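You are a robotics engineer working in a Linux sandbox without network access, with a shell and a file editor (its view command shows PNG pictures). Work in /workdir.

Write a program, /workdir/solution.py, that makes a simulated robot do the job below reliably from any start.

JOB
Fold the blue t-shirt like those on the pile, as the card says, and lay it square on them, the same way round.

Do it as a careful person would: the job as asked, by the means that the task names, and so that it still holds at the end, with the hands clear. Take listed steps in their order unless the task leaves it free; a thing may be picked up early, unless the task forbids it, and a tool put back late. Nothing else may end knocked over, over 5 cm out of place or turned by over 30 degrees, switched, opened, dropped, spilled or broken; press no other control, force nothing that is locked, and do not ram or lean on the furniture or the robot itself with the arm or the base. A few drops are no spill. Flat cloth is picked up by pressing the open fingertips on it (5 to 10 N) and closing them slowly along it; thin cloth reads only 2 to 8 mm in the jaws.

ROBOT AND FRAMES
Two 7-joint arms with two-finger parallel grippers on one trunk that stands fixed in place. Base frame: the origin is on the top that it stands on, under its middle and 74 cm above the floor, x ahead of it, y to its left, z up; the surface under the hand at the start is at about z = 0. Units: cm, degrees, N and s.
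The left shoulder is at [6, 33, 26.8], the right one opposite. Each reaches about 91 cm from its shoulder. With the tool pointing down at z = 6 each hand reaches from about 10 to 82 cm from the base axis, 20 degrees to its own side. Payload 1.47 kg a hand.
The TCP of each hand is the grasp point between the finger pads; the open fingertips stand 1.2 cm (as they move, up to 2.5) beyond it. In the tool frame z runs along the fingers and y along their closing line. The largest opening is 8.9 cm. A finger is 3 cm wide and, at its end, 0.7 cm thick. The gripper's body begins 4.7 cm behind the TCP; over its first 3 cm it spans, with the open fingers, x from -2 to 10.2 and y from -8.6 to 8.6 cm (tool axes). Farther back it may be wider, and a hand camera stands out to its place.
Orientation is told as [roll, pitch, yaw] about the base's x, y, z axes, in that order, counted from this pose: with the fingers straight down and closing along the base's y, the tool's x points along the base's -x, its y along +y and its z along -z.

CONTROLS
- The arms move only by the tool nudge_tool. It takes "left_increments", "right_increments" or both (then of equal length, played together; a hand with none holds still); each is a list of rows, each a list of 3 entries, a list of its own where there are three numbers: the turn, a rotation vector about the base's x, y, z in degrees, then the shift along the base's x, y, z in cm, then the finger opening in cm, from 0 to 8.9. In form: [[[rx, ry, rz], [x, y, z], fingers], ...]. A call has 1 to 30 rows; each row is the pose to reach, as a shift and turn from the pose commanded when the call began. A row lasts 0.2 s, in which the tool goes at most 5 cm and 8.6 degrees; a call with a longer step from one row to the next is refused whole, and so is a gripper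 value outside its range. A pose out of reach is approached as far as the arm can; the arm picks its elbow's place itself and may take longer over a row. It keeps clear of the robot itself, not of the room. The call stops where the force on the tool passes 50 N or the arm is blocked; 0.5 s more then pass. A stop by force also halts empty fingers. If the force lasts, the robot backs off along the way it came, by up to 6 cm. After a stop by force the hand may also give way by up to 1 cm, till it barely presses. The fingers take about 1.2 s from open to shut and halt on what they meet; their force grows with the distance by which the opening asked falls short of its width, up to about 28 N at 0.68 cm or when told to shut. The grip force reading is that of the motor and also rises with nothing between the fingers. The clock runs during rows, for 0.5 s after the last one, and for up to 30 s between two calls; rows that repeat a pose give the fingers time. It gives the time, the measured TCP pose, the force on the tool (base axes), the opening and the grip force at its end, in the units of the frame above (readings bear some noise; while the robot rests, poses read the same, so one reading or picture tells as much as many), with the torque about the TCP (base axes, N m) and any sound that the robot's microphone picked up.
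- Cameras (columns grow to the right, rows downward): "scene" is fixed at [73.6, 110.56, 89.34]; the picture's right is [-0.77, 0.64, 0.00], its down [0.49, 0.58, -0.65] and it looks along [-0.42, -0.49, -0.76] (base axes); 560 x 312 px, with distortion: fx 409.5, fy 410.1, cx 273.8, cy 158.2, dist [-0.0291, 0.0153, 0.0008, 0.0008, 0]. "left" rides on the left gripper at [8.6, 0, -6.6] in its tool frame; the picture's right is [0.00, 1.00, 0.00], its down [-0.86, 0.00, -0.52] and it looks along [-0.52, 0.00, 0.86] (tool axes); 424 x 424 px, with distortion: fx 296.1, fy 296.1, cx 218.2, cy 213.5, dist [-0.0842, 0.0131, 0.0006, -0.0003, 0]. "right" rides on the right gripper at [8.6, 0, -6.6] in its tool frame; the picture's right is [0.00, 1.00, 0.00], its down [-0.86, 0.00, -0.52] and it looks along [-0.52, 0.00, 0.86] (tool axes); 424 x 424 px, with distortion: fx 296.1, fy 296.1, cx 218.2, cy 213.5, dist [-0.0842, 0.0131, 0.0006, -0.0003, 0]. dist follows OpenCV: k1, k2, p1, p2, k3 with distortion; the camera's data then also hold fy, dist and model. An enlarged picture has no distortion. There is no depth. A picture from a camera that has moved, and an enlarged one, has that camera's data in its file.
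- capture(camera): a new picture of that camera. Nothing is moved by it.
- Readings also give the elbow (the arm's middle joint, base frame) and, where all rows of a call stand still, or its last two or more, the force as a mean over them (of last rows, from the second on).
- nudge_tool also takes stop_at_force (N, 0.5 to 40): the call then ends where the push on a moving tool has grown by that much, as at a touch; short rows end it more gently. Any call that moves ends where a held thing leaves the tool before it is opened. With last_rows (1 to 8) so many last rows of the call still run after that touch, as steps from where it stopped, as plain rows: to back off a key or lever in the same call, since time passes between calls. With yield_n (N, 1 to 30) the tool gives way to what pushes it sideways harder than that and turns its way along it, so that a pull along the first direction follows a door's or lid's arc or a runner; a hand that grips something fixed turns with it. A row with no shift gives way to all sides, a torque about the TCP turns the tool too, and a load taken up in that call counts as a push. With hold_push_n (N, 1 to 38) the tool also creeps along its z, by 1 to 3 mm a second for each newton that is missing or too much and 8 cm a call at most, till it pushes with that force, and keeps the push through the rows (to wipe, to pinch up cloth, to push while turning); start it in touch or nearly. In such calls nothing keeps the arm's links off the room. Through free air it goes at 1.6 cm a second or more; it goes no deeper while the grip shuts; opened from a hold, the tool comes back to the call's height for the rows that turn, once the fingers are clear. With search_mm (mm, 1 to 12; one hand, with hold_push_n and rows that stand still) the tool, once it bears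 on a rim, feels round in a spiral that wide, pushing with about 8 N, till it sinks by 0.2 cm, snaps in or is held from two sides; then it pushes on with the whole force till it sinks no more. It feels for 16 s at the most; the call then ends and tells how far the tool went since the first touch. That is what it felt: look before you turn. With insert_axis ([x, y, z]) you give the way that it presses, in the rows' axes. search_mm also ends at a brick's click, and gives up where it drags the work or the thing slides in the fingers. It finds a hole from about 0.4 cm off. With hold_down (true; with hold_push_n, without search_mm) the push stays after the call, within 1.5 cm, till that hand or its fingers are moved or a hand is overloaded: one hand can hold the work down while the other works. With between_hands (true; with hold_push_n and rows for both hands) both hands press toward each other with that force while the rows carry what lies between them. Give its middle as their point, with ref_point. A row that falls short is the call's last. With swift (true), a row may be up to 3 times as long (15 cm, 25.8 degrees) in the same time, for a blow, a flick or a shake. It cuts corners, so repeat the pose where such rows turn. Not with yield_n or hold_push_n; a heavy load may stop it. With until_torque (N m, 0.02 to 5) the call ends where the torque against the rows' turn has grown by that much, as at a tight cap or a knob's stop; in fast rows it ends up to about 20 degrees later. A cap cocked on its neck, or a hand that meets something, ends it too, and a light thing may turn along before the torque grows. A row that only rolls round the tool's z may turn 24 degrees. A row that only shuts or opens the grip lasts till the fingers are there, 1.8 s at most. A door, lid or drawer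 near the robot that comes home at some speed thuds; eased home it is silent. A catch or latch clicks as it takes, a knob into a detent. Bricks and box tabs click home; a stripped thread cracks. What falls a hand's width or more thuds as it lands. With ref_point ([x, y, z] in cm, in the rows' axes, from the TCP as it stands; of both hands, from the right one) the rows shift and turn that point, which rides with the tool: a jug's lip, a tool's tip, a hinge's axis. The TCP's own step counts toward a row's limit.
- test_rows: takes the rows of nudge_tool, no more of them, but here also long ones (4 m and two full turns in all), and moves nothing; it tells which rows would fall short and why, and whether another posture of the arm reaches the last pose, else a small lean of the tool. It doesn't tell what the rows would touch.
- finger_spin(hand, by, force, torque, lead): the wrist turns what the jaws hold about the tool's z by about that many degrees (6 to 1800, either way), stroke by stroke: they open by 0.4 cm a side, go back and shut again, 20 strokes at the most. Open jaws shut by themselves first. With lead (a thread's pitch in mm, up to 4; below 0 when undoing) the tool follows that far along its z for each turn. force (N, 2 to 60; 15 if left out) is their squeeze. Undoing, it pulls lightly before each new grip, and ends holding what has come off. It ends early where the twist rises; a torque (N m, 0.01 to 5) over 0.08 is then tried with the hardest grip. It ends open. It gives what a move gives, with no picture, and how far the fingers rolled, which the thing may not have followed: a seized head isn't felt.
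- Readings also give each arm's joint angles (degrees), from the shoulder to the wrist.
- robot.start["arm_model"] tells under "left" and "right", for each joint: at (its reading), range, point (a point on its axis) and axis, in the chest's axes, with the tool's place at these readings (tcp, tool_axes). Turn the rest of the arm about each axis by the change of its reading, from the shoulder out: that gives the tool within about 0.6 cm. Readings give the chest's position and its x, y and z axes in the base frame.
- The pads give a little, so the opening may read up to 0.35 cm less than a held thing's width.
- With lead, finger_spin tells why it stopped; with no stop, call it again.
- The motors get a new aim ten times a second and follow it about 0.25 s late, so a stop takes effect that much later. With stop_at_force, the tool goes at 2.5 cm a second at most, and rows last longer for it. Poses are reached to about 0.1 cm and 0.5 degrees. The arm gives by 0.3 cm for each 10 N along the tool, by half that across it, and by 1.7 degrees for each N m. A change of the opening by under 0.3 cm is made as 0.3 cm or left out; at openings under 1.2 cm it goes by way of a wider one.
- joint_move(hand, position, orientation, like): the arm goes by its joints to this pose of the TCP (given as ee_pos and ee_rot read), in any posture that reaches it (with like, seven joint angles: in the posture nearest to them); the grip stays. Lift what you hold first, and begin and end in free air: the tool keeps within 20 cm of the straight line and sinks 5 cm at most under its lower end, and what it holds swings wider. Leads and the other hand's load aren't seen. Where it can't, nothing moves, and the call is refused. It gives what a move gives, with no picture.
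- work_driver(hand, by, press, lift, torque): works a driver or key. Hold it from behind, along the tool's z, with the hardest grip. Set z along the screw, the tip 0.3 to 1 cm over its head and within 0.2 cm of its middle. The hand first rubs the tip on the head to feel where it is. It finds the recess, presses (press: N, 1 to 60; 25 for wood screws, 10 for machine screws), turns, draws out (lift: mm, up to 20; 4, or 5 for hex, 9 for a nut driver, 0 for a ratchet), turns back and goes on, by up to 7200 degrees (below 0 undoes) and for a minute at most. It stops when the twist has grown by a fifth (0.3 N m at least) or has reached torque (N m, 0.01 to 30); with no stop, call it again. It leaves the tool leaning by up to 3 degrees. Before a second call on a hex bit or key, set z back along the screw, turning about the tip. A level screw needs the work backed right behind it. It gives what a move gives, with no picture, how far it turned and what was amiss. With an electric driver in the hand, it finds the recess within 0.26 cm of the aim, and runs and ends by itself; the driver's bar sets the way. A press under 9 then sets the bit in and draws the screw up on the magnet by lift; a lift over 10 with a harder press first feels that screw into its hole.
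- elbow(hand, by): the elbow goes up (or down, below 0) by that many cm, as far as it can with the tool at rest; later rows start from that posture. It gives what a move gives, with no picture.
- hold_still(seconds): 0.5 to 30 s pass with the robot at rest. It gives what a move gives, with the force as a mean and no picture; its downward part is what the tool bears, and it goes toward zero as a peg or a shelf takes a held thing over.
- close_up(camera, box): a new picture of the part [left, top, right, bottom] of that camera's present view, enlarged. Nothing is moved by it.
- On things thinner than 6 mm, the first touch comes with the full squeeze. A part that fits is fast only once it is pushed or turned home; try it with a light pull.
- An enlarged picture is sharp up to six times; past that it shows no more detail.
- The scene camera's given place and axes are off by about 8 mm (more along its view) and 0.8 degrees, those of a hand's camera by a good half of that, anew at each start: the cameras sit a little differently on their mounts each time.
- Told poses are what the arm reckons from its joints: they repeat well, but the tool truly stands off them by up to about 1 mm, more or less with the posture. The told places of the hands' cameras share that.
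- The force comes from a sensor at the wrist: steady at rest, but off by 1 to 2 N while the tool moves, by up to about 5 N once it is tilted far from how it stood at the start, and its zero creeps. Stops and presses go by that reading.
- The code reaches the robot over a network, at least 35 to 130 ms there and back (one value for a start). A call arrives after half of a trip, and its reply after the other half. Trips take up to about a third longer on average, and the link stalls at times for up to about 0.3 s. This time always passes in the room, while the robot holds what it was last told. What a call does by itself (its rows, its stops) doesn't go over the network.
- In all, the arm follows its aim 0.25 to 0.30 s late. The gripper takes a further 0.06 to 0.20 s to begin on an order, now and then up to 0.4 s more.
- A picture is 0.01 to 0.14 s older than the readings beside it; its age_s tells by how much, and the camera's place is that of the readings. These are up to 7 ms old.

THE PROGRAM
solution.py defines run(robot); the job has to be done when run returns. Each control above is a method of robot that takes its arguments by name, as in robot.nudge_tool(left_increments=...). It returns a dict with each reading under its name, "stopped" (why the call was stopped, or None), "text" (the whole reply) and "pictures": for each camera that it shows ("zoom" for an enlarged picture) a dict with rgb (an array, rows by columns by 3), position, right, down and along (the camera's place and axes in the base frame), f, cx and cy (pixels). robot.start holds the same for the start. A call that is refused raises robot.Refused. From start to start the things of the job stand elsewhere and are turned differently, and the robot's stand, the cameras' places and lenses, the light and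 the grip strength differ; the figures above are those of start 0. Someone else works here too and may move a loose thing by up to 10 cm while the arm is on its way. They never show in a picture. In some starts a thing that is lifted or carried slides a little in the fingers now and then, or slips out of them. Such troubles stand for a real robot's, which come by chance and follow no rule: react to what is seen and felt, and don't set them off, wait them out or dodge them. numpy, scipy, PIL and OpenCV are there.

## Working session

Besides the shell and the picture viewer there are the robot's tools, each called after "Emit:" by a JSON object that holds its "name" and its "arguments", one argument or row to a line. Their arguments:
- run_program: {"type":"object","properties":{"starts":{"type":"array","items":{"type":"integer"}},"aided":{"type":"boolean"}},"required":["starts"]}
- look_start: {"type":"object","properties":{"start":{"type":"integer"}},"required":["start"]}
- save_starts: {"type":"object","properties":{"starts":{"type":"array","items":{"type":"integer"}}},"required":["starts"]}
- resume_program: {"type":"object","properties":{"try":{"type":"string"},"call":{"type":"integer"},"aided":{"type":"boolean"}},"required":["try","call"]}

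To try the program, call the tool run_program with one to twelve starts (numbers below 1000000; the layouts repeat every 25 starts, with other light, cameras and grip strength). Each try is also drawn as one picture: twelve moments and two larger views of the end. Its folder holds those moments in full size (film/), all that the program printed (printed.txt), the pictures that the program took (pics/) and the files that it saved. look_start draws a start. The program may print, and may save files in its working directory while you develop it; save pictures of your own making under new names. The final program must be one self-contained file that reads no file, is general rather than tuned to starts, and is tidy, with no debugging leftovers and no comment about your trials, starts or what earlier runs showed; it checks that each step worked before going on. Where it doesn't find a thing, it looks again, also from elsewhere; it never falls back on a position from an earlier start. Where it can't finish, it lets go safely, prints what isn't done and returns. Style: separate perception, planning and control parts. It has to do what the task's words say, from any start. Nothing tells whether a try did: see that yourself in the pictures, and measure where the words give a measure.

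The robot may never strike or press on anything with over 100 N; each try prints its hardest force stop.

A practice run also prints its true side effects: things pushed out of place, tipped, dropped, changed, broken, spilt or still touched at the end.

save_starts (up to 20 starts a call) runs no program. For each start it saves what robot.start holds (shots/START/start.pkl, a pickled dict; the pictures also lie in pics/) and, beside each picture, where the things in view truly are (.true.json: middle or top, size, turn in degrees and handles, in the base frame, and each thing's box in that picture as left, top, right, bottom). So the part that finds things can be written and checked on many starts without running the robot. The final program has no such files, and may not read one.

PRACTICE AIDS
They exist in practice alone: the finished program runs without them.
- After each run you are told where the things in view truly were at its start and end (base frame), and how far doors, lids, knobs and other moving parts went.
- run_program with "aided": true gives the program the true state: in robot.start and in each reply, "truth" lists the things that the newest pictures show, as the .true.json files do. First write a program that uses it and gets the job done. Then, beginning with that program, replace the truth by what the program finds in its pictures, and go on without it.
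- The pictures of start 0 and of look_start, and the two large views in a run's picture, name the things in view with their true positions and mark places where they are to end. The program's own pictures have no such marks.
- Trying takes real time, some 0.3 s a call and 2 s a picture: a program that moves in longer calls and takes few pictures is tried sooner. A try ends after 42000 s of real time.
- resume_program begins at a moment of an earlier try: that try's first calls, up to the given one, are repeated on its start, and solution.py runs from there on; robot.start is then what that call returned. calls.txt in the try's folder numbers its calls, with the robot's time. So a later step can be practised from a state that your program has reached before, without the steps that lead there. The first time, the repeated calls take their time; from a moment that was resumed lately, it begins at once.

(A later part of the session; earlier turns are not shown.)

View /workdir/v/b.png

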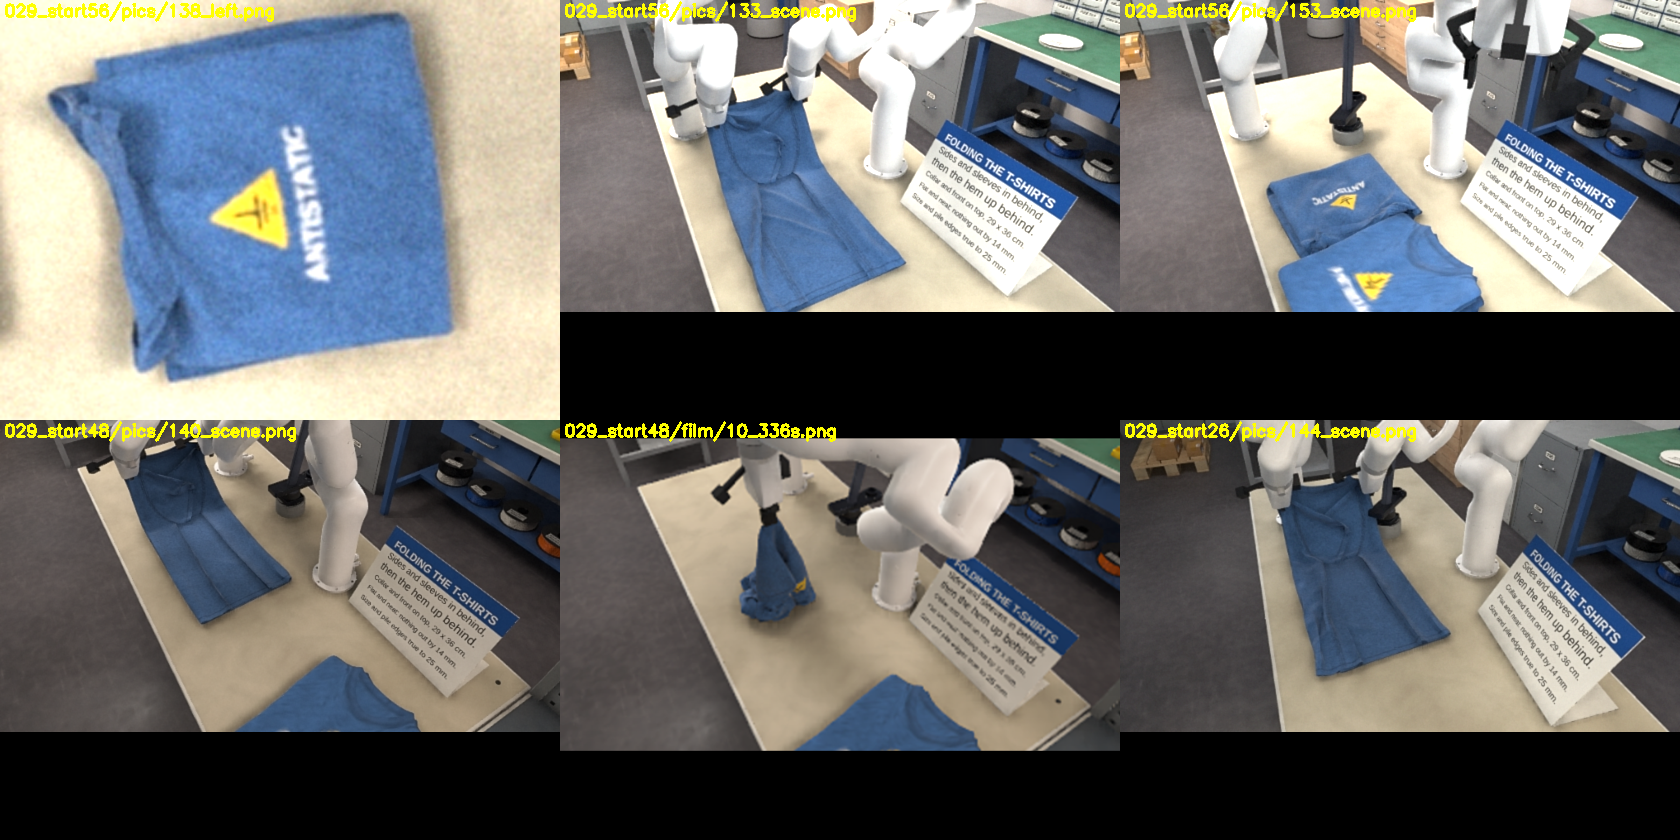

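```bash
cd /workdir; ls; wc -l src/*.py dev/*.py; cat src/a_base.py
```

```text
dev
keep
pics
runs
shots
solution.py
src
src_v2
src_v3
src_v4
src_v5
start0
v
   245 src/a_base.py
   215 src/b_sight.py
   273 src/c_plan.py
   168 src/d_control.py
   478 src/e_job.py
     9 dev/bb.py
    14 dev/col.py
    84 dev/dbg.py
    12 dev/e1.py
    11 dev/e2.py
    30 dev/e3.py
    38 dev/e4.py
    60 dev/e5.py
    38 dev/e6.py
    58 dev/e7.py
     7 dev/ed.py
    11 dev/f1.py
    32 dev/f2.py
    32 dev/g1.py
     8 dev/g2.py
    25 dev/g3.py
    37 dev/geo.py
    21 dev/hv.py
    34 dev/job0.py
    25 dev/lay25.py
    25 dev/lib.py
    88 dev/lib0.py
    68 dev/mock.py
    12 dev/mont.py
    17 dev/p1.py
     6 dev/pv.py
    11 dev/r1.py
    17 dev/rect.py
    10 dev/sc.py
    18 dev/sh.py
    13 dev/sites.py
     8 dev/sn.py
     7 dev/t1.py
    15 dev/t2.py
    11 dev/t3.py
     3 dev/t4.py
    17 dev/tops.py
    14 dev/tr.py
    15 dev/tv.py
  2340 total
import numpy as np
import cv2
from scipy import ndimage, optimize
from scipy.spatial.transform import Rotation

HANDS = ("left", "right")
UP = np.array([0.0, 0.0, 1.0])
PILE_TOP = 3.9
PILE_HALF = np.array([18.3, 14.3])
PRINT_ON_PILE = np.array([2.1, -0.3])

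# The open shirt: x across it from its middle line, y from the collar to the hem.
SHOULDER = np.array([13.7, 3.1])
SLEEVE_TIP = np.array([36.7, 15.0])
HEM_CORNER = np.array([23.7, 67.5])
SHOULDER_LINE = np.array([[0, 1.8], [4.0, 1.4], [7.7, 0.0], [10.0, 1.8], SHOULDER, [22.0, 5.9], SLEEVE_TIP])
SHOULDER_GRIP = np.array([15.0, 5.6])
FOLD_HALF = 14.2
FOLD_GRIP = 15.4
FOLD_LENGTH = 35.2
FOLD_LOSS = 7.5
FOLDED_SIZE = np.array([36.0, 29.0])

WIDE = 8.9
ATTEMPTS = 8
TIME_LIMIT = 1300.0
BED_LENGTH = 84.0
LOADING_GAP = 35.5
MAST_ROOM = 13.5
TAIL_DRAG = np.array([3.0, -30.0])


class Trouble(Exception):
    """A step did not work."""


class TimeUp(Exception):
    """The job has taken too long to try again."""


def unit(v):
    v = np.asarray(v, float)
    return v / (np.linalg.norm(v) + 1e-9)


def distance(a, b):
    return float(np.linalg.norm(np.asarray(a) - b))


def heading(degrees):
    return np.array([np.cos(np.radians(degrees)), np.sin(np.radians(degrees))])


def bearing(v):
    return float(np.degrees(np.arctan2(v[1], v[0])))


def wrap(degrees, period=360.0):
    return (degrees + period / 2) % period - period / 2


def at(xy, z):
    return np.array([xy[0], xy[1], z], float)


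def spin(degrees):
    return Rotation.from_euler("z", degrees, degrees=True)


class Placement:
    """A place and a turn in the table's plane."""

    def __init__(self, origin, angle):
        self.origin = np.asarray(origin, float)
        self.angle = float(angle)
        self.axes = np.array([heading(angle), heading(angle + 90)])

    def outer(self, points):
        return np.asarray(points, float) @ self.axes + self.origin

    def inner(self, points):
        return (np.asarray(points, float) - self.origin) @ self.axes.T

    def turned(self, degrees):
        return Placement(self.origin, self.angle + degrees)

    def toward(self, goal, share):
        return Placement(self.origin + share * (goal.origin - self.origin),
                         self.angle + share * wrap(goal.angle - self.angle))


# ---------------------------------------------------------------- perception

def balanced(rgb):
    """The picture without its colour cast, so that the pale table top comes out grey."""
    light = rgb.sum(-1)
    pale = np.median(rgb[light >= np.percentile(light, 70)], axis=0) + 1
    return np.ascontiguousarray(rgb * pale.mean() / pale)


class Picture:
    """A camera picture with its geometry, turned into the working frame.

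    The bias is how far the camera sees things shifted, toward the picture's top and left."""

    def __init__(self, data, to_frame, bias=(0.0, 0.0)):
        self.rgb = balanced(np.asarray(data["rgb"], np.float32))
        self.position = to_frame.apply(np.array(data["position"], float))
        self.axes = to_frame.apply(np.array([data["right"], data["down"], data["along"]], float))
        self.position -= spin(bearing(self.axes[0]) + 90).apply(at(bias, 0))
        self.focal = np.array([data["f"], data.get("fy", data["f"])], float)
        self.centre = np.array([data["cx"], data["cy"]], float)
        self.dist = np.array(data.get("dist", np.zeros(5)), float)

    def project(self, points):
        seen = (np.asarray(points, float) - self.position) @ self.axes.T
        depth = np.maximum(seen[..., 2], 1e-3)
        x, y = seen[..., 0] / depth, seen[..., 1] / depth
        r2 = np.minimum(x * x + y * y, 2.0)
        k1, k2, p1, p2, k3 = self.dist
        gain = 1 + r2 * (k1 + r2 * (k2 + r2 * k3))
        bent = np.stack([x * gain + 2 * p1 * x * y + p2 * (r2 + 2 * x * x),
                         y * gain + p1 * (r2 + 2 * y * y) + 2 * p2 * x * y], -1)
        return np.where((r2 < 2.0)[..., None], bent * self.focal + self.centre, -1e4)

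    def colours(self, points):
        """Colours at a grid of points; black where the picture does not show them."""
        pixels = self.project(points).astype(np.float32)
        return cv2.remap(self.rgb, pixels[..., 0], pixels[..., 1], cv2.INTER_LINEAR)


def lattice(x_range, y_range, step):
    xs, ys = np.arange(*x_range, step), np.arange(*y_range, step)
    return np.stack(np.meshgrid(xs, ys, indexing="ij"), -1)


def raised(xy, z):
    return np.concatenate([xy, np.broadcast_to(z, xy.shape[:-1])[..., None]], -1)


def blueness(rgb):
    return (rgb[..., 2] - rgb[..., 0]) / (rgb[..., 2] + rgb[..., 0] + 12.0)


def is_blue(rgb):
    return blueness(rgb) > 0.215


def is_yellow(rgb):
    return (blueness(rgb) < -0.25) & (rgb[..., 1] > 0.65 * rgb[..., 0])


def robust_line(t, values, tolerance=0.4, steepest=0.3):
    """Slope, offset and inlier count of the line that most of the samples lie on."""
    t, values = np.asarray(t, float), np.asarray(values, float)
    if len(t) < 8:
        return 0.0, 0.0, 0
    picks = np.linspace(0, len(t) - 1, min(len(t), 16)).astype(int)
    best = np.zeros(len(t), bool)
    for i in picks:
        for j in picks[picks > i]:
            slope = (values[j] - values[i]) / (t[j] - t[i] + 1e-9)
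            near = abs(values - values[i] - slope * (t - t[i])) < tolerance
            if abs(slope) < steepest and near.sum() > best.sum():
                best = near
    if best.sum() < 4:
        return 0.0, 0.0, 0
    slope, offset = np.polyfit(t[best], values[best], 1)
    return slope, offset, int(best.sum())


def find_prints(rgb, xy, step):
    """Chest prints in a top view: origin on the yellow sign, x toward the lettering under it."""
    blue = is_blue(rgb)
    labels, count = ndimage.label(ndimage.binary_closing(is_yellow(rgb), iterations=2))
    prints = []
    for index in range(1, count + 1):
        sign = labels == index
        if not 12 < sign.sum() * step ** 2 < 45:
            continue
        middle = xy[sign].mean(0)
        distance = np.linalg.norm(xy - middle, axis=-1)
        ring = (distance > 5) & (distance < 10)
        if blue[ring].mean() < 0.6:
            continue
        cloth = np.median(rgb[ring & blue], axis=0)
        pale = (distance < 10.5) & (rgb[..., 0] > 1.6 * cloth[0]) & (rgb[..., 2] > 1.05 * cloth[2])
        if pale.sum() * step ** 2 < 8:
            continue
        letters = xy[pale]
        normal = np.linalg.eigh(np.cov(letters.T))[1][:, 0]
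        prints.append(Placement(middle, bearing(normal * np.sign(normal @ (letters.mean(0) - middle)))))
    return prints


def side_of(picture, frame, outward, span, reach, height):
    """Turn and distance of a straight side of something blue, going outward from the frame's origin."""
    side = frame.turned(outward)
    grid = lattice(reach, span, 0.15)
    rgb = picture.colours(raised(side.outer(grid), height))
    bare = ~is_blue(rgb)
    first = bare.argmax(0)
    good = bare.any(0) & (first > 0)
    slope, offset, count = robust_line(grid[0, good, 1], grid[first[good], 0, 0], 0.3)
    return -np.degrees(np.arctan(slope)), offset, count / grid.shape[1]


def find_pile(picture, near=None):
    """The top shirt of the pile: origin in its middle, x from the collar to the fold."""
    xy = lattice((-20, 110), (-70, 110), 0.3) if near is None else near + lattice((-30, 30), (-50, 50), 0.3)
    for mark in sorted(find_prints(picture.colours(raised(xy, PILE_TOP)), xy, 0.3), key=lambda m: -m.origin[1]):
        rough = Placement(mark.outer(-PRINT_ON_PILE), mark.angle)
        sides = [side_of(picture, rough, 90, (-14, 10), (10, 19), PILE_TOP),
                 side_of(picture, rough, -90, (-10, 14), (10, 19), PILE_TOP),
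                 side_of(picture, rough, 0, (-11, 11), (13, 22), PILE_TOP)]
        turns = [turn for turn, _, share in sides if share > 0.5]
        if len(turns) >= 2:
            mark = Placement(mark.origin, mark.angle + np.mean(turns))
            return Placement(mark.outer(-PRINT_ON_PILE), mark.angle)
    return None


def find_edge(picture, frame, reach, span):
    """Where the pale table top ends in the frame's x direction: origin on that edge, x pointing off the table."""
    grid = lattice(reach, span, 0.25)
    rgb = picture.colours(raised(frame.outer(grid), 0.0))
    shown = ndimage.binary_erosion(rgb.sum(-1) > 0, iterations=9, border_value=1)
    rgb = cv2.GaussianBlur(rgb, (0, 0), 1.0)
    light = rgb.sum(-1)
    usable = shown[4:-4] & (blueness(rgb[:-8]) < 0.14) & (blueness(rgb[8:]) < 0.28)
    drop = np.where(usable, (light[:-8] - light[8:]) / (light[:-8] + light[8:] + 1), 0) > 0.18
    steep = np.where(drop & (np.cumsum(np.cumsum(drop, 0) > 0, 0) < 10), light[3:-5] - light[5:-3], 0)
    good = steep.max(0) > 0
    slope, offset, count = robust_line(grid[0, good, 1], grid[steep.argmax(0)[good] + 4, 0, 0])
    if count < 50:
        return None
    return Placement(frame.outer([offset, 0]), frame.angle - np.degrees(np.arctan(slope)))


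def free_run(picture, frame, reach):
    """How far the bare table top is seen to go on in the frame's x direction."""
    grid = lattice(reach, (-10, 10), 0.5)
    light = np.median(picture.colours(raised(frame.outer(grid), 0.0)).sum(-1), axis=1)
    beyond = np.append(light[:-1] < 0.78 * light[:4].mean(), True)
    return grid[beyond.argmax(), 0, 0]
```

```bash
cd /workdir; cat src/b_sight.py
```

```text
def disc(radius):
    return cv2.getStructuringElement(cv2.MORPH_ELLIPSE, (2 * radius + 1, 2 * radius + 1))


class TopView:
    """What a picture shows of a stretch of the table, as seen from straight above."""

    STEP = 0.25

    def __init__(self, picture, edge, stretch, height):
        self.xy = lattice((edge - 52, edge + 2), stretch, self.STEP)
        self.rgb = picture.colours(raised(self.xy, height))

    def cloth(self):
        """The largest blue thing."""
        blue = ndimage.binary_opening(is_blue(self.rgb), disc(1))
        labels, count = ndimage.label(ndimage.binary_closing(blue | is_yellow(self.rgb), disc(2)))
        sizes = np.bincount(labels.ravel())[1:]
        if count == 0 or sizes.max() * self.STEP ** 2 < 100:
            raise Trouble("the shirt is not in view")
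        return Outline(self, ndimage.binary_fill_holes(labels == 1 + sizes.argmax()))


class Outline:
    """The shape of the shirt on the table."""

    def __init__(self, view, mask):
        self.view, self.mask = view, mask
        self.points = view.xy[mask]
        self.rim = view.xy[mask & ~ndimage.binary_erosion(mask)]
        self.depths = view.STEP * (ndimage.distance_transform_edt(mask) - ndimage.distance_transform_edt(~mask))

    def shows_print(self):
        return (is_yellow(self.view.rgb) & self.mask).sum() * self.view.STEP ** 2 > 4

    def chest_print(self):
        for mark in find_prints(self.view.rgb, self.view.xy, self.view.STEP):
            if self.depth([mark.origin])[0] > 5:
                return mark
        raise Trouble("the folded shirt does not show its front")

    def depth(self, points):
        """How far points lie inside the outline; below zero outside."""
        index = (np.asarray(points, float) - self.view.xy[0, 0]) / self.view.STEP
        return ndimage.map_coordinates(self.depths, np.moveaxis(index, -1, 0), order=1, mode="nearest")

    def inward(self, xy):
        """The way from that spot into the cloth."""
        nearest = np.argsort(np.linalg.norm(self.points - xy, axis=1))[:1200]
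        return unit(self.points[nearest].mean(0) - xy)

    def corners(self, radius=4.5):
        """Points of the outline that stick out."""
        contours = cv2.findContours(self.mask.astype(np.uint8), cv2.RETR_EXTERNAL, cv2.CHAIN_APPROX_NONE)[0]
        columns, rows = max(contours, key=len)[:, 0].T
        window = disc(int(radius / self.view.STEP)).astype(np.float32)
        fills = cv2.filter2D(self.mask.astype(np.float32), -1, window / window.sum(),
                             borderType=cv2.BORDER_CONSTANT)[rows, columns]
        found = []
        for index in np.argsort(fills):
            point = self.view.xy[rows[index], columns[index]]
            if found and fills[index] > 0.42:
                break
            if all(np.linalg.norm(point - other.origin) > radius for other in found):
                behind = self.points[np.linalg.norm(self.points - point, axis=1) < radius].mean(0)
                found.append(Corner(point, bearing(point - behind), 360 * fills[index]))
        return found

    def reach(self, frame, outward, span):
        """For lines side by side, how far the shirt reaches from the frame's origin in that direction."""
        grid = lattice((-10, 80), span, 0.25)
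        inside = self.depth(frame.turned(outward).outer(grid)) > 0
        return grid[0, :, 1], np.where(inside, grid[..., 0], grid[0, 0, 0]).max(0)

    def extent(self, frame, outward, line):
        return float(np.median(self.reach(frame, outward, (line - 1, line + 1))[1]))

    def side(self, frame, outward, span):
        """The straight side in that direction: origin on it, x pointing away from the shirt."""
        slope, offset, count = robust_line(*self.reach(frame, outward, span), tolerance=0.8)
        if count == 0:
            raise Trouble("the shirt has no straight side there")
        looking = frame.turned(outward)
        return Placement(looking.outer([offset, 0]), looking.angle - np.degrees(np.arctan(slope)))


class Corner(Placement):
    """A corner of the shirt's outline, with x pointing outward; its width is an angle."""

    def __init__(self, origin, angle, width):
        super().__init__(origin, angle)
        self.width = width


def along(line, spacing=1.0):
    lengths = np.concatenate([[0], np.cumsum(np.linalg.norm(np.diff(line, axis=0), axis=1))])
    steps = np.arange(0, lengths[-1], spacing)
    return np.stack([np.interp(steps, lengths, line[:, 0]), np.interp(steps, lengths, line[:, 1])], -1)


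def find_hem(outline, beyond):
    """The two corners of a straight side as long as the hem that lies along the table, past that x."""
    corners = [corner for corner in outline.corners() if corner.origin[0] > beyond]
    pairs = [(a, b) for a in corners for b in corners
             if 38.5 < distance(a.origin, b.origin) < 52 and abs(bearing(b.origin - a.origin) - 90) < 25
             and abs(outline.depth(along(np.array([a.origin, b.origin])))).max() < 3.5]
    return min(pairs, key=lambda pair: pair[0].width + pair[1].width, default=None)


def find_shoulder(outline, tip):
    """Place of the shirt if that corner is a sleeve's tip, with its shoulder and the collar lying flat before it."""
    seam = SLEEVE_TIP - SHOULDER
    ring = tip + np.linalg.norm(seam) * heading(np.arange(-75.0, -135.0, -0.5)).T
    turn = Placement([0, 0], bearing(tip - ring[(outline.depth(ring) > 0).argmax()]) - bearing(seam))
    shirt = Placement(tip - turn.outer(SLEEVE_TIP), turn.angle)
    return shirt if abs(outline.depth(shirt.outer(along(SHOULDER_LINE[1:])))).max() < 2.5 else None


def find_collar(outline, guess, widths):
    """Place of the shirt by its collar and shoulders, which show that far to either side, and the worst miss."""
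    marks = np.concatenate([along(SHOULDER_LINE)[:0:-1] * [-1, 1], along(SHOULDER_LINE)])
    marks = marks[(marks[:, 0] > widths[0]) & (marks[:, 0] < widths[1])]

    def best_at(angle, origins):
        misses = abs(outline.depth(origins[:, None] + Placement([0, 0], angle).outer(marks)))
        costs = np.minimum(misses, 1.5).mean(1)
        return costs.min(), Placement(origins[costs.argmin()], angle), misses[costs.argmin()].max()

    for reach, turn in ((10.0, 16.0), (1.0, 2.0)):
        origins = guess.origin + lattice((-reach, reach), (-reach, reach), reach / 16).reshape(-1, 2)
        _, guess, miss = min((best_at(guess.angle + offset, origins) for offset in np.linspace(-turn, turn, 17)),
                             key=lambda found: found[0])
    return guess, float(miss)


def sideways_shift(before, after, strip, stretch):
    """How far that stretch of the strip has moved across between two pictures of a fixed camera; 0 if it is hidden."""
    grid = lattice((-24, 24), stretch, 0.2)
    half = len(grid) // 2

    def sides(picture):
        bare = ~ndimage.binary_closing(is_blue(picture.colours(raised(strip.outer(grid), 0.7))), np.ones((9, 1)))
        return 0.2 * np.array([-bare[half::-1].argmax(0), bare[half:].argmax(0)])

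    first, second = sides(before), sides(after)
    inner, outer = second - first
    shown = (abs(outer - inner) < 2.2) & (abs(first[1] - first[0] - 2 * FOLD_HALF) < 4)
    return float(np.median((inner + outer)[shown]) / 2) if shown.mean() > 0.2 else 0.0


class OpenShirt(Placement):
    """The shirt with its inner side folded in: origin in the middle of the collar, y toward the middle of the hem."""

    def __init__(self, outline, bed):
        self.outline = outline
        self.collar, self.miss = find_collar(outline, bed, (-11, 18))
        self.hem = outline.side(bed, 90, (-16, 4))
        outwardness = bed.inner(outline.points).sum(1)
        self.corner = outline.points[outwardness > outwardness.max() - 0.5].mean(0)
        super().__init__(self.collar.origin, bearing(self.corner - self.collar.origin) - bearing(HEM_CORNER))


class Strip(Placement):
    """The shirt with both sides folded in: origin in the middle of the collar, y toward the middle of the hem."""

    def __init__(self, outline, bed):
        self.outline = outline
        self.collar, self.miss = find_collar(outline, bed, (-10, 9))
        down = bed.inner(outline.points)[:, 1]
        self.hem = outline.points[abs(down - down.max() + 8) < 3].mean(0)
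        super().__init__(self.collar.origin, bearing(self.hem - self.collar.origin) - 90)

    def sides(self, downs):
        """How far the inner and the outer side lie from the middle line, that far down from the collar."""
        return np.array([[self.outline.extent(self, 180, -down), self.outline.extent(self, 0, down)] for down in downs])


class Parcel(Placement):
    """The folded shirt: origin in its middle, x from the collar to the fold."""

    def __init__(self, outline):
        mark = outline.chest_print()

        def box(frame):
            return np.percentile(frame.inner(outline.rim), [0.5, 99.5], axis=0)

        frame = min((mark.turned(turn) for turn in np.arange(-10, 10, 0.5)),
                    key=lambda frame: np.percentile(abs(frame.inner(outline.rim)[:, None] - box(frame)).min((1, 2)), 65))
        low, high = box(frame)
        super().__init__(frame.outer((low + high) / 2), frame.angle)
        self.size = high - low
        self.outline = outline
        self.mark = Placement(self.inner(mark.origin), mark.angle - self.angle)

    def bulge(self):
        """By how much any part sticks out beyond the general line of its side."""
        reaches = [self.outline.reach(self, outward, (-half, half))[1]
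                   for outward, half in ((0, 12), (90, 14), (-90, 14))]
        return max(np.percentile(reach, 96) - np.median(reach) for reach in reaches)

    def placed_on(self, pile, stack):
        """Where it lies in the outline of the stack, which it makes up together with that of the pile."""
        mark = stack.chest_print()
        turn = Placement([0, 0], mark.angle - self.mark.angle)
        guess = np.array([*(mark.origin - turn.outer(self.mark.origin)), turn.angle])

        def misses(change):
            pose = guess + change
            own = self.outline.depth(self.outer(Placement(pose[:2], pose[2]).inner(stack.rim)))
            return np.append(np.maximum(own, pile.depth(stack.rim)), change * [2.0, 2.0, 0.5])

        pose = guess + optimize.least_squares(misses, np.zeros(3), loss="soft_l1").x
        return Placement(pose[:2], pose[2])
```

```bash
cd /workdir; cat src/c_plan.py
```

```text
# ------------------------------------------------------------------ planning

class Aim:
    """Where a hand's shut fingertips go. Yaw is the side that its camera stands out to;
    lean points to where the wrist stands and is as long as the tilt in degrees."""

    FIELDS = ("tip", "yaw", "opening", "lean")

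    def __init__(self, tip=None, yaw=None, opening=None, lean=None):
        self.tip = None if tip is None else np.asarray(tip, float)
        self.lean = None if lean is None else np.zeros(2) + lean
        self.yaw, self.opening = yaw, opening

    def after(self, last):
        return Aim(*[getattr(last if getattr(self, name) is None else self, name) for name in self.FIELDS])

    def toward(self, other, share):
        return Aim(*[(1 - share) * getattr(self, name) + share * getattr(other, name) for name in self.FIELDS])


def both(left, right, **pace):
    return {"left": left, "right": right, **pace}


def other(hand):
    return HANDS[1 - HANDS.index(hand)]


def excess(amount):
    return max(0.0, float(amount))


class Site:
    """The table, with x toward its front edge and y along that edge toward the pile and on to the table's end."""

    def __init__(self, edge, end, pile, shoulders):
        self.edge, self.end = edge, end
        self.home = self.pile = pile
        self.shoulders = {hand: shoulders[hand][:2] for hand in HANDS}
        self.mast = -0.25 * (self.shoulders["left"] + self.shoulders["right"])
        self.feet = np.array([self.mast, *self.shoulders.values()])
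        self.bed = self.plan_bed()
        self.clearing = self.plan_clearing()
        self.stand = self.plan_stand()
        self.parking = self.plan_parking()

    def crowding(self, hand, xy):
        """By how much a hand there lacks room from the robot itself."""
        limits = ((self.shoulders[hand], 21.0), (self.shoulders[other(hand)], 15.0), (self.mast, MAST_ROOM))
        return sum(excess(limit - distance(xy, centre)) for centre, limit in limits)

    def room(self, points):
        """How near the robot's feet come to those points."""
        return np.linalg.norm(np.reshape(points, (-1, 1, 2)) - self.feet, axis=-1).min()

    def rubbing(self, line):
        return excess(7.0 - self.room(along(line)))

    def plan_bed(self):
        """Where the open shirt lies: along the table's edge, the collar away from the pile."""
        def cost(bed):
            spots = (("right", (-13, 6)), ("right", (12, 0)), ("left", (-13, 65)), ("left", (-12.5, 4)))
            rubbing = self.rubbing(bed.outer([[-FOLD_HALF - 1, 2], [-FOLD_HALF - 1, HEM_CORNER[1]]]))
            return (3 * sum(self.crowding(hand, bed.outer(spot)) for hand, spot in spots) + 12 * rubbing
                    + 2.5 * bed.origin[0] + 0.1 * abs(bed.origin[1] + BED_LENGTH - self.home.origin[1]))

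        return min((Placement([self.edge - inset, y], 0) for inset in np.arange(23.5, 26.1, 0.5)
                    for y in np.arange(min(12.0, self.end - BED_LENGTH - 3), -30, -0.5)), key=cost)

    def plan_parking(self):
        """Where the pile waits while the shirt needs the room."""
        clear = self.bed.origin[1] + BED_LENGTH
        if self.home.origin[1] > clear + 1:
            return self.home
        lane = max(self.home.origin[0] + 0.7, self.loading(self.stand).origin[0])
        return Placement([lane, min(clear + 3.5, self.end - 3)], 0)

    def plan_clearing(self):
        """Where the shirt is lifted by the right hand and its tail is within the left one's reach."""
        def cost(spot):
            return (self.crowding("left", spot - [10, 0]) + self.crowding("right", spot + TAIL_DRAG)
                    + excess(distance(spot, self.shoulders["right"]) - 66) + excess(spot[1] - self.bed.origin[1] - 48)
                    + 0.1 * abs(spot[1] - self.bed.origin[1] - 37))

        return min((np.array([self.edge - 20, y]) for y in range(-10, 60)), key=cost)

    def plan_stand(self):
        """Where the folded shirt lies ready, so that both hands can draw it onto the pile beside it."""
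        def cost(stand):
            pile = self.loading(stand)
            stretch = excess(distance(pile.outer([15.5, 12]), self.shoulders["right"]) - 76)
            rubbing = (self.rubbing(stand.outer([[-18, 8], [-18, -8], [-15, -14.5], [18, -14.5]]))
                       + self.rubbing(pile.outer([[-19.5, -14], [-19.5, 30]])))
            crowding = (self.crowding("right", stand.outer([3, -4])) + self.crowding("left", stand.outer([-9, 12]))
                        + self.crowding("left", pile.outer([-7, 12])))
            shift = pile.origin - self.home.origin
            return (stretch + 4 * (rubbing + crowding + excess(0.7 - shift[0])) + 0.5 * excess(shift[0] - 2)
                    + 0.1 * abs(shift[1]) + 0.15 * abs(pile.angle - self.home.angle))

        return min((Placement([self.edge - inset, y], angle) for inset in np.arange(18.5, 25)
                    for y in range(-20, 25) for angle in (0, 3, 6)), key=cost)

    @staticmethod
    def loading(parcel):
        """Where the pile has to be for a folded shirt that lies there."""
        return Placement(parcel.outer([0, LOADING_GAP]), parcel.angle)

    @property
    def pile_start(self):
        return self.pile.outer(PILE_HALF * [[1, -1], [-1, -1]])[:, 1].min()

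    def free_spot(self):
        """Where there is room to put the shirt down."""
        return np.array([self.edge - 21, min(self.clearing[1] - 5, self.pile_start - 19)])

    def floor(self, xy):
        """The highest thing that fingers can meet there."""
        return PILE_TOP if (abs(self.pile.inner(xy[:2])) - PILE_HALF).max() < 2.0 else 0.0

    def above(self, xy, height):
        return at(xy, self.floor(xy) + height)

    def rest(self, hand):
        """Where a hand waits, out of the other's way."""
        offset, height = ([22, 42], 46) if hand == "left" else ([31, 4], 35)
        return Aim(at(self.shoulders[hand] + offset, height), 45, WIDE, 0)

    @staticmethod
    def lookout(xy, height, yaw=0.0):
        """Where the left hand's camera looks down on that spot."""
        return Aim(at(xy, height), yaw, WIDE, -18 * heading(yaw))

    def overview(self, hand):
        """Where that hand's camera sees all of the open shirt."""
        if hand == "left":
            return Aim([self.edge - 21, self.bed.origin[1] + 40, 56], 0, WIDE, [-18, 7])
        return Aim([self.edge - 21, self.bed.origin[1] + 22, 52], 0, WIDE, [-18, -14])

    def grip(self, hand, xy, closing, opening=3.5):
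        """A pinch on the table with the fingers closing along that bearing and the camera away from the arm."""
        xy = np.array([min(xy[0], self.edge - 1.7 - abs(heading(closing)[0])), xy[1]])
        outward = bearing(xy - self.shoulders[hand]) - (20 if hand == "right" else 0)
        return Aim(self.above(xy, 0), outward + wrap(closing + 90 - outward, 180), opening, 0)

    def corner_grip(self, hand, corner, closing=None):
        return self.grip(hand, corner.outer([-1.9, 0]), corner.angle if closing is None else closing, 4.0)


def loose_end(outline, site):
    """The corner of a heap that most clearly is an end of the shirt."""
    return min(outline.corners(3.0), key=lambda corner: corner.width + 90 * (corner.origin[0] > site.edge - 1))


def tail_end(outline):
    """The corner that trailed last; of two that lie about as far, the one farther in on the table."""
    corners = outline.corners()
    farthest = max(corners, key=lambda corner: corner.origin[1])
    rivals = [corner for corner in corners if corner.origin[1] > farthest.origin[1] - 9 and corner.width < 135]
    return min(rivals + [farthest], key=lambda corner: corner.origin[0])


def laying_path(site, span, overreach):
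    """Held by a shoulder and the hem, the shirt hangs out before the table and is then drawn onto it over the edge.

    The overreach is how much farther out from the shirt's middle the hem is held; that part is laid back over it."""
    def held(x, z, hem=(0.0, 1.0), lean=0.0, **pace):
        y = site.bed.origin[1] + SHOULDER_GRIP[1]
        out, rise = overreach * np.array(hem)
        return both(Aim([x + out, y + np.sqrt(span ** 2 - out ** 2 - rise ** 2), z + rise], 90, lean=[lean, 0]),
                    Aim([x, y, z], 90, lean=0), **pace)

    fold = site.bed.origin[0] - FOLD_HALF + 1.5
    path = [held(site.edge + 8, 50), {"rows": 3}, held(site.edge + 7, 22), held(site.edge + 4, 5),
            held(fold + 8, 4.5, (0, 1.4), 8, speed=15), held(fold, 2.0, (0, 1.8), 14, speed=12)]
    if overreach:
        path += [held(fold, 1.8, hem, lean, speed=12) for hem, lean in (((0, 1), 14), ((0.6, 0.6), 7), ((0.85, 0.1), 0))]
    return path


def turning_over(shirt, spots, folds):
    """Arcs that take the held spots of the shirt over its outer fold line."""
    path = []
    for angle in (50, 90, 130, 180):
        station = {"speed": 15.0, "rows": 3}
        for hand, (across, down) in spots.items():
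            flap = (across - folds[hand] - 0.8) * heading(angle)
            station[hand] = Aim(at(shirt.outer([folds[hand] + 0.8 + flap[0], down]), max(2.2, 0.9 * flap[1] + 0.7)))
        path.append(station)
    return path


def turning_path(site, start, goal):
    """Places on the folded shirt's way, with its turn made clear of the robot's feet and the table's edge."""
    def cost(spot):
        return (excess(31 - site.room(spot)) + 0.5 * excess(spot[0] - site.edge + 23)
                + 0.1 * (distance(start.origin, spot) + distance(spot, goal.origin)))

    spot = min(goal.origin + lattice((-8, 1), (0, 40), 1.0).reshape(-1, 2), key=cost)
    if abs(wrap(goal.angle - start.angle)) < 20:
        return [start, start.toward(goal, 1.0)]
    turning = [Placement(spot, start.toward(goal, share).angle) for share in (0.05, 0.35, 0.7, 1.04)]
    return [start, *turning, Placement(goal.origin, turning[-1].angle)]


def next_push(site):
    """The side of the pile to push on, as the way from its middle to that side, and how far to move it."""
    pile = site.pile
    shift = pile.inner(site.home.origin)
    axis = int(abs(shift[1]) > min(3.0, abs(shift[0])))
    shift[1 - axis] = np.clip(shift[1 - axis], -0.15 * abs(shift[axis]), 0.15 * abs(shift[axis]))
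    side = -np.sign(shift[axis]) * PILE_HALF[axis] * pile.axes[axis]
    shift = shift @ pile.axes
    if site.rubbing(pile.outer(-PILE_HALF) + np.array([[0, 0], shift])):
        shift[0] = max(shift[0], 0.0)
    return side, shift


def shoulder_spots(site, strip):
    """Where the hands take the strip by its shoulders: as near its sides as the robot's mast allows."""
    def spot(across):
        return np.array([across, 1.9 - strip.outline.extent(strip, -90, across)])

    inner, outer = strip.sides([7])[0] - [1.9, 1.6]
    shift = min(np.arange(0, 2.6, 0.25),
                key=lambda shift: excess(MAST_ROOM - distance(strip.outer(spot(shift - inner)), site.mast)))
    return both(spot(shift - inner), spot(outer))


def folding_line(site, strip, middle, travel):
    """Where the lifted shoulders are drawn back to, so that the hands can carry them all the way over."""
    def cost(line):
        crowding = (excess(7.5 - distance(line.outer([-FOLD_HALF, 0]), site.mast))
                    + excess(16 - distance(line.outer([FOLD_HALF, 0]), site.shoulders["right"])))
        stretch = excess(distance(line.outer([FOLD_HALF, travel]), site.shoulders["right"]) - 74)
        return 4 * crowding + stretch + 0.3 * distance(line.origin, middle)

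    origins = [middle + [x, y] @ strip.axes for x in range(0, 6) for y in range(-30, 0)]
    return min((Placement(origin, bearing(strip.hem - origin) - 90) for origin in origins), key=cost)


def two_handed(frame, spots, height, lean, speed):
    """Both hands at their spots in that frame, leaning along its y."""
    return {**{hand: Aim(at(frame.outer(spot), height), frame.angle, lean=lean * frame.axes[1])
               for hand, spot in spots.items()}, "speed": speed}


def drawing_back(start, line, spots):
    """The shoulders are raised, drawn taut and taken back to the folding line."""
    taut = {hand: spot * [1.03, 1] for hand, spot in spots.items()}
    return [two_handed(start, taut, 5, 10, 12), two_handed(start.toward(line, 0.1), taut, 15, 45, 12),
            two_handed(line, taut, 17, 45, 12)]


def carrying_over(line, spots, travel):
    """The shoulders go over to the hem, so high that the half that lies on the table is not dragged along."""
    def held(gone, height, lean, speed):
        turned = {hand: spot * [1, 1 - 2 * gone / travel] + [0, gone] for hand, spot in spots.items()}
        return two_handed(line, turned, height, lean, speed)

    return [held(12, 17, 65, 18), held(travel - 26, 17.5, 35, 18), held(travel - 8.5, 18.5, 25, 18), {"rows": 2},
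            held(travel - 2.5, 10, 25, 12), held(travel, 2, 25, 12)]


def towing(parcel, pile, spots):
    """The held side is raised so high that little of the shirt rubs on the pile, and is laid on the pile's far side."""
    def short_of_pile(back):
        return Placement(pile.outer([0, -back]), pile.angle)

    places = ((parcel, 8), (parcel.toward(pile, 0.25), 17), (parcel.toward(pile, 0.55), 19),
              (short_of_pile(7.5), 18), (short_of_pile(3.5), 11), (short_of_pile(1.7), PILE_TOP + 2.2))
    return [two_handed(frame, spots, height, 8, 13) for frame, height in places]
```

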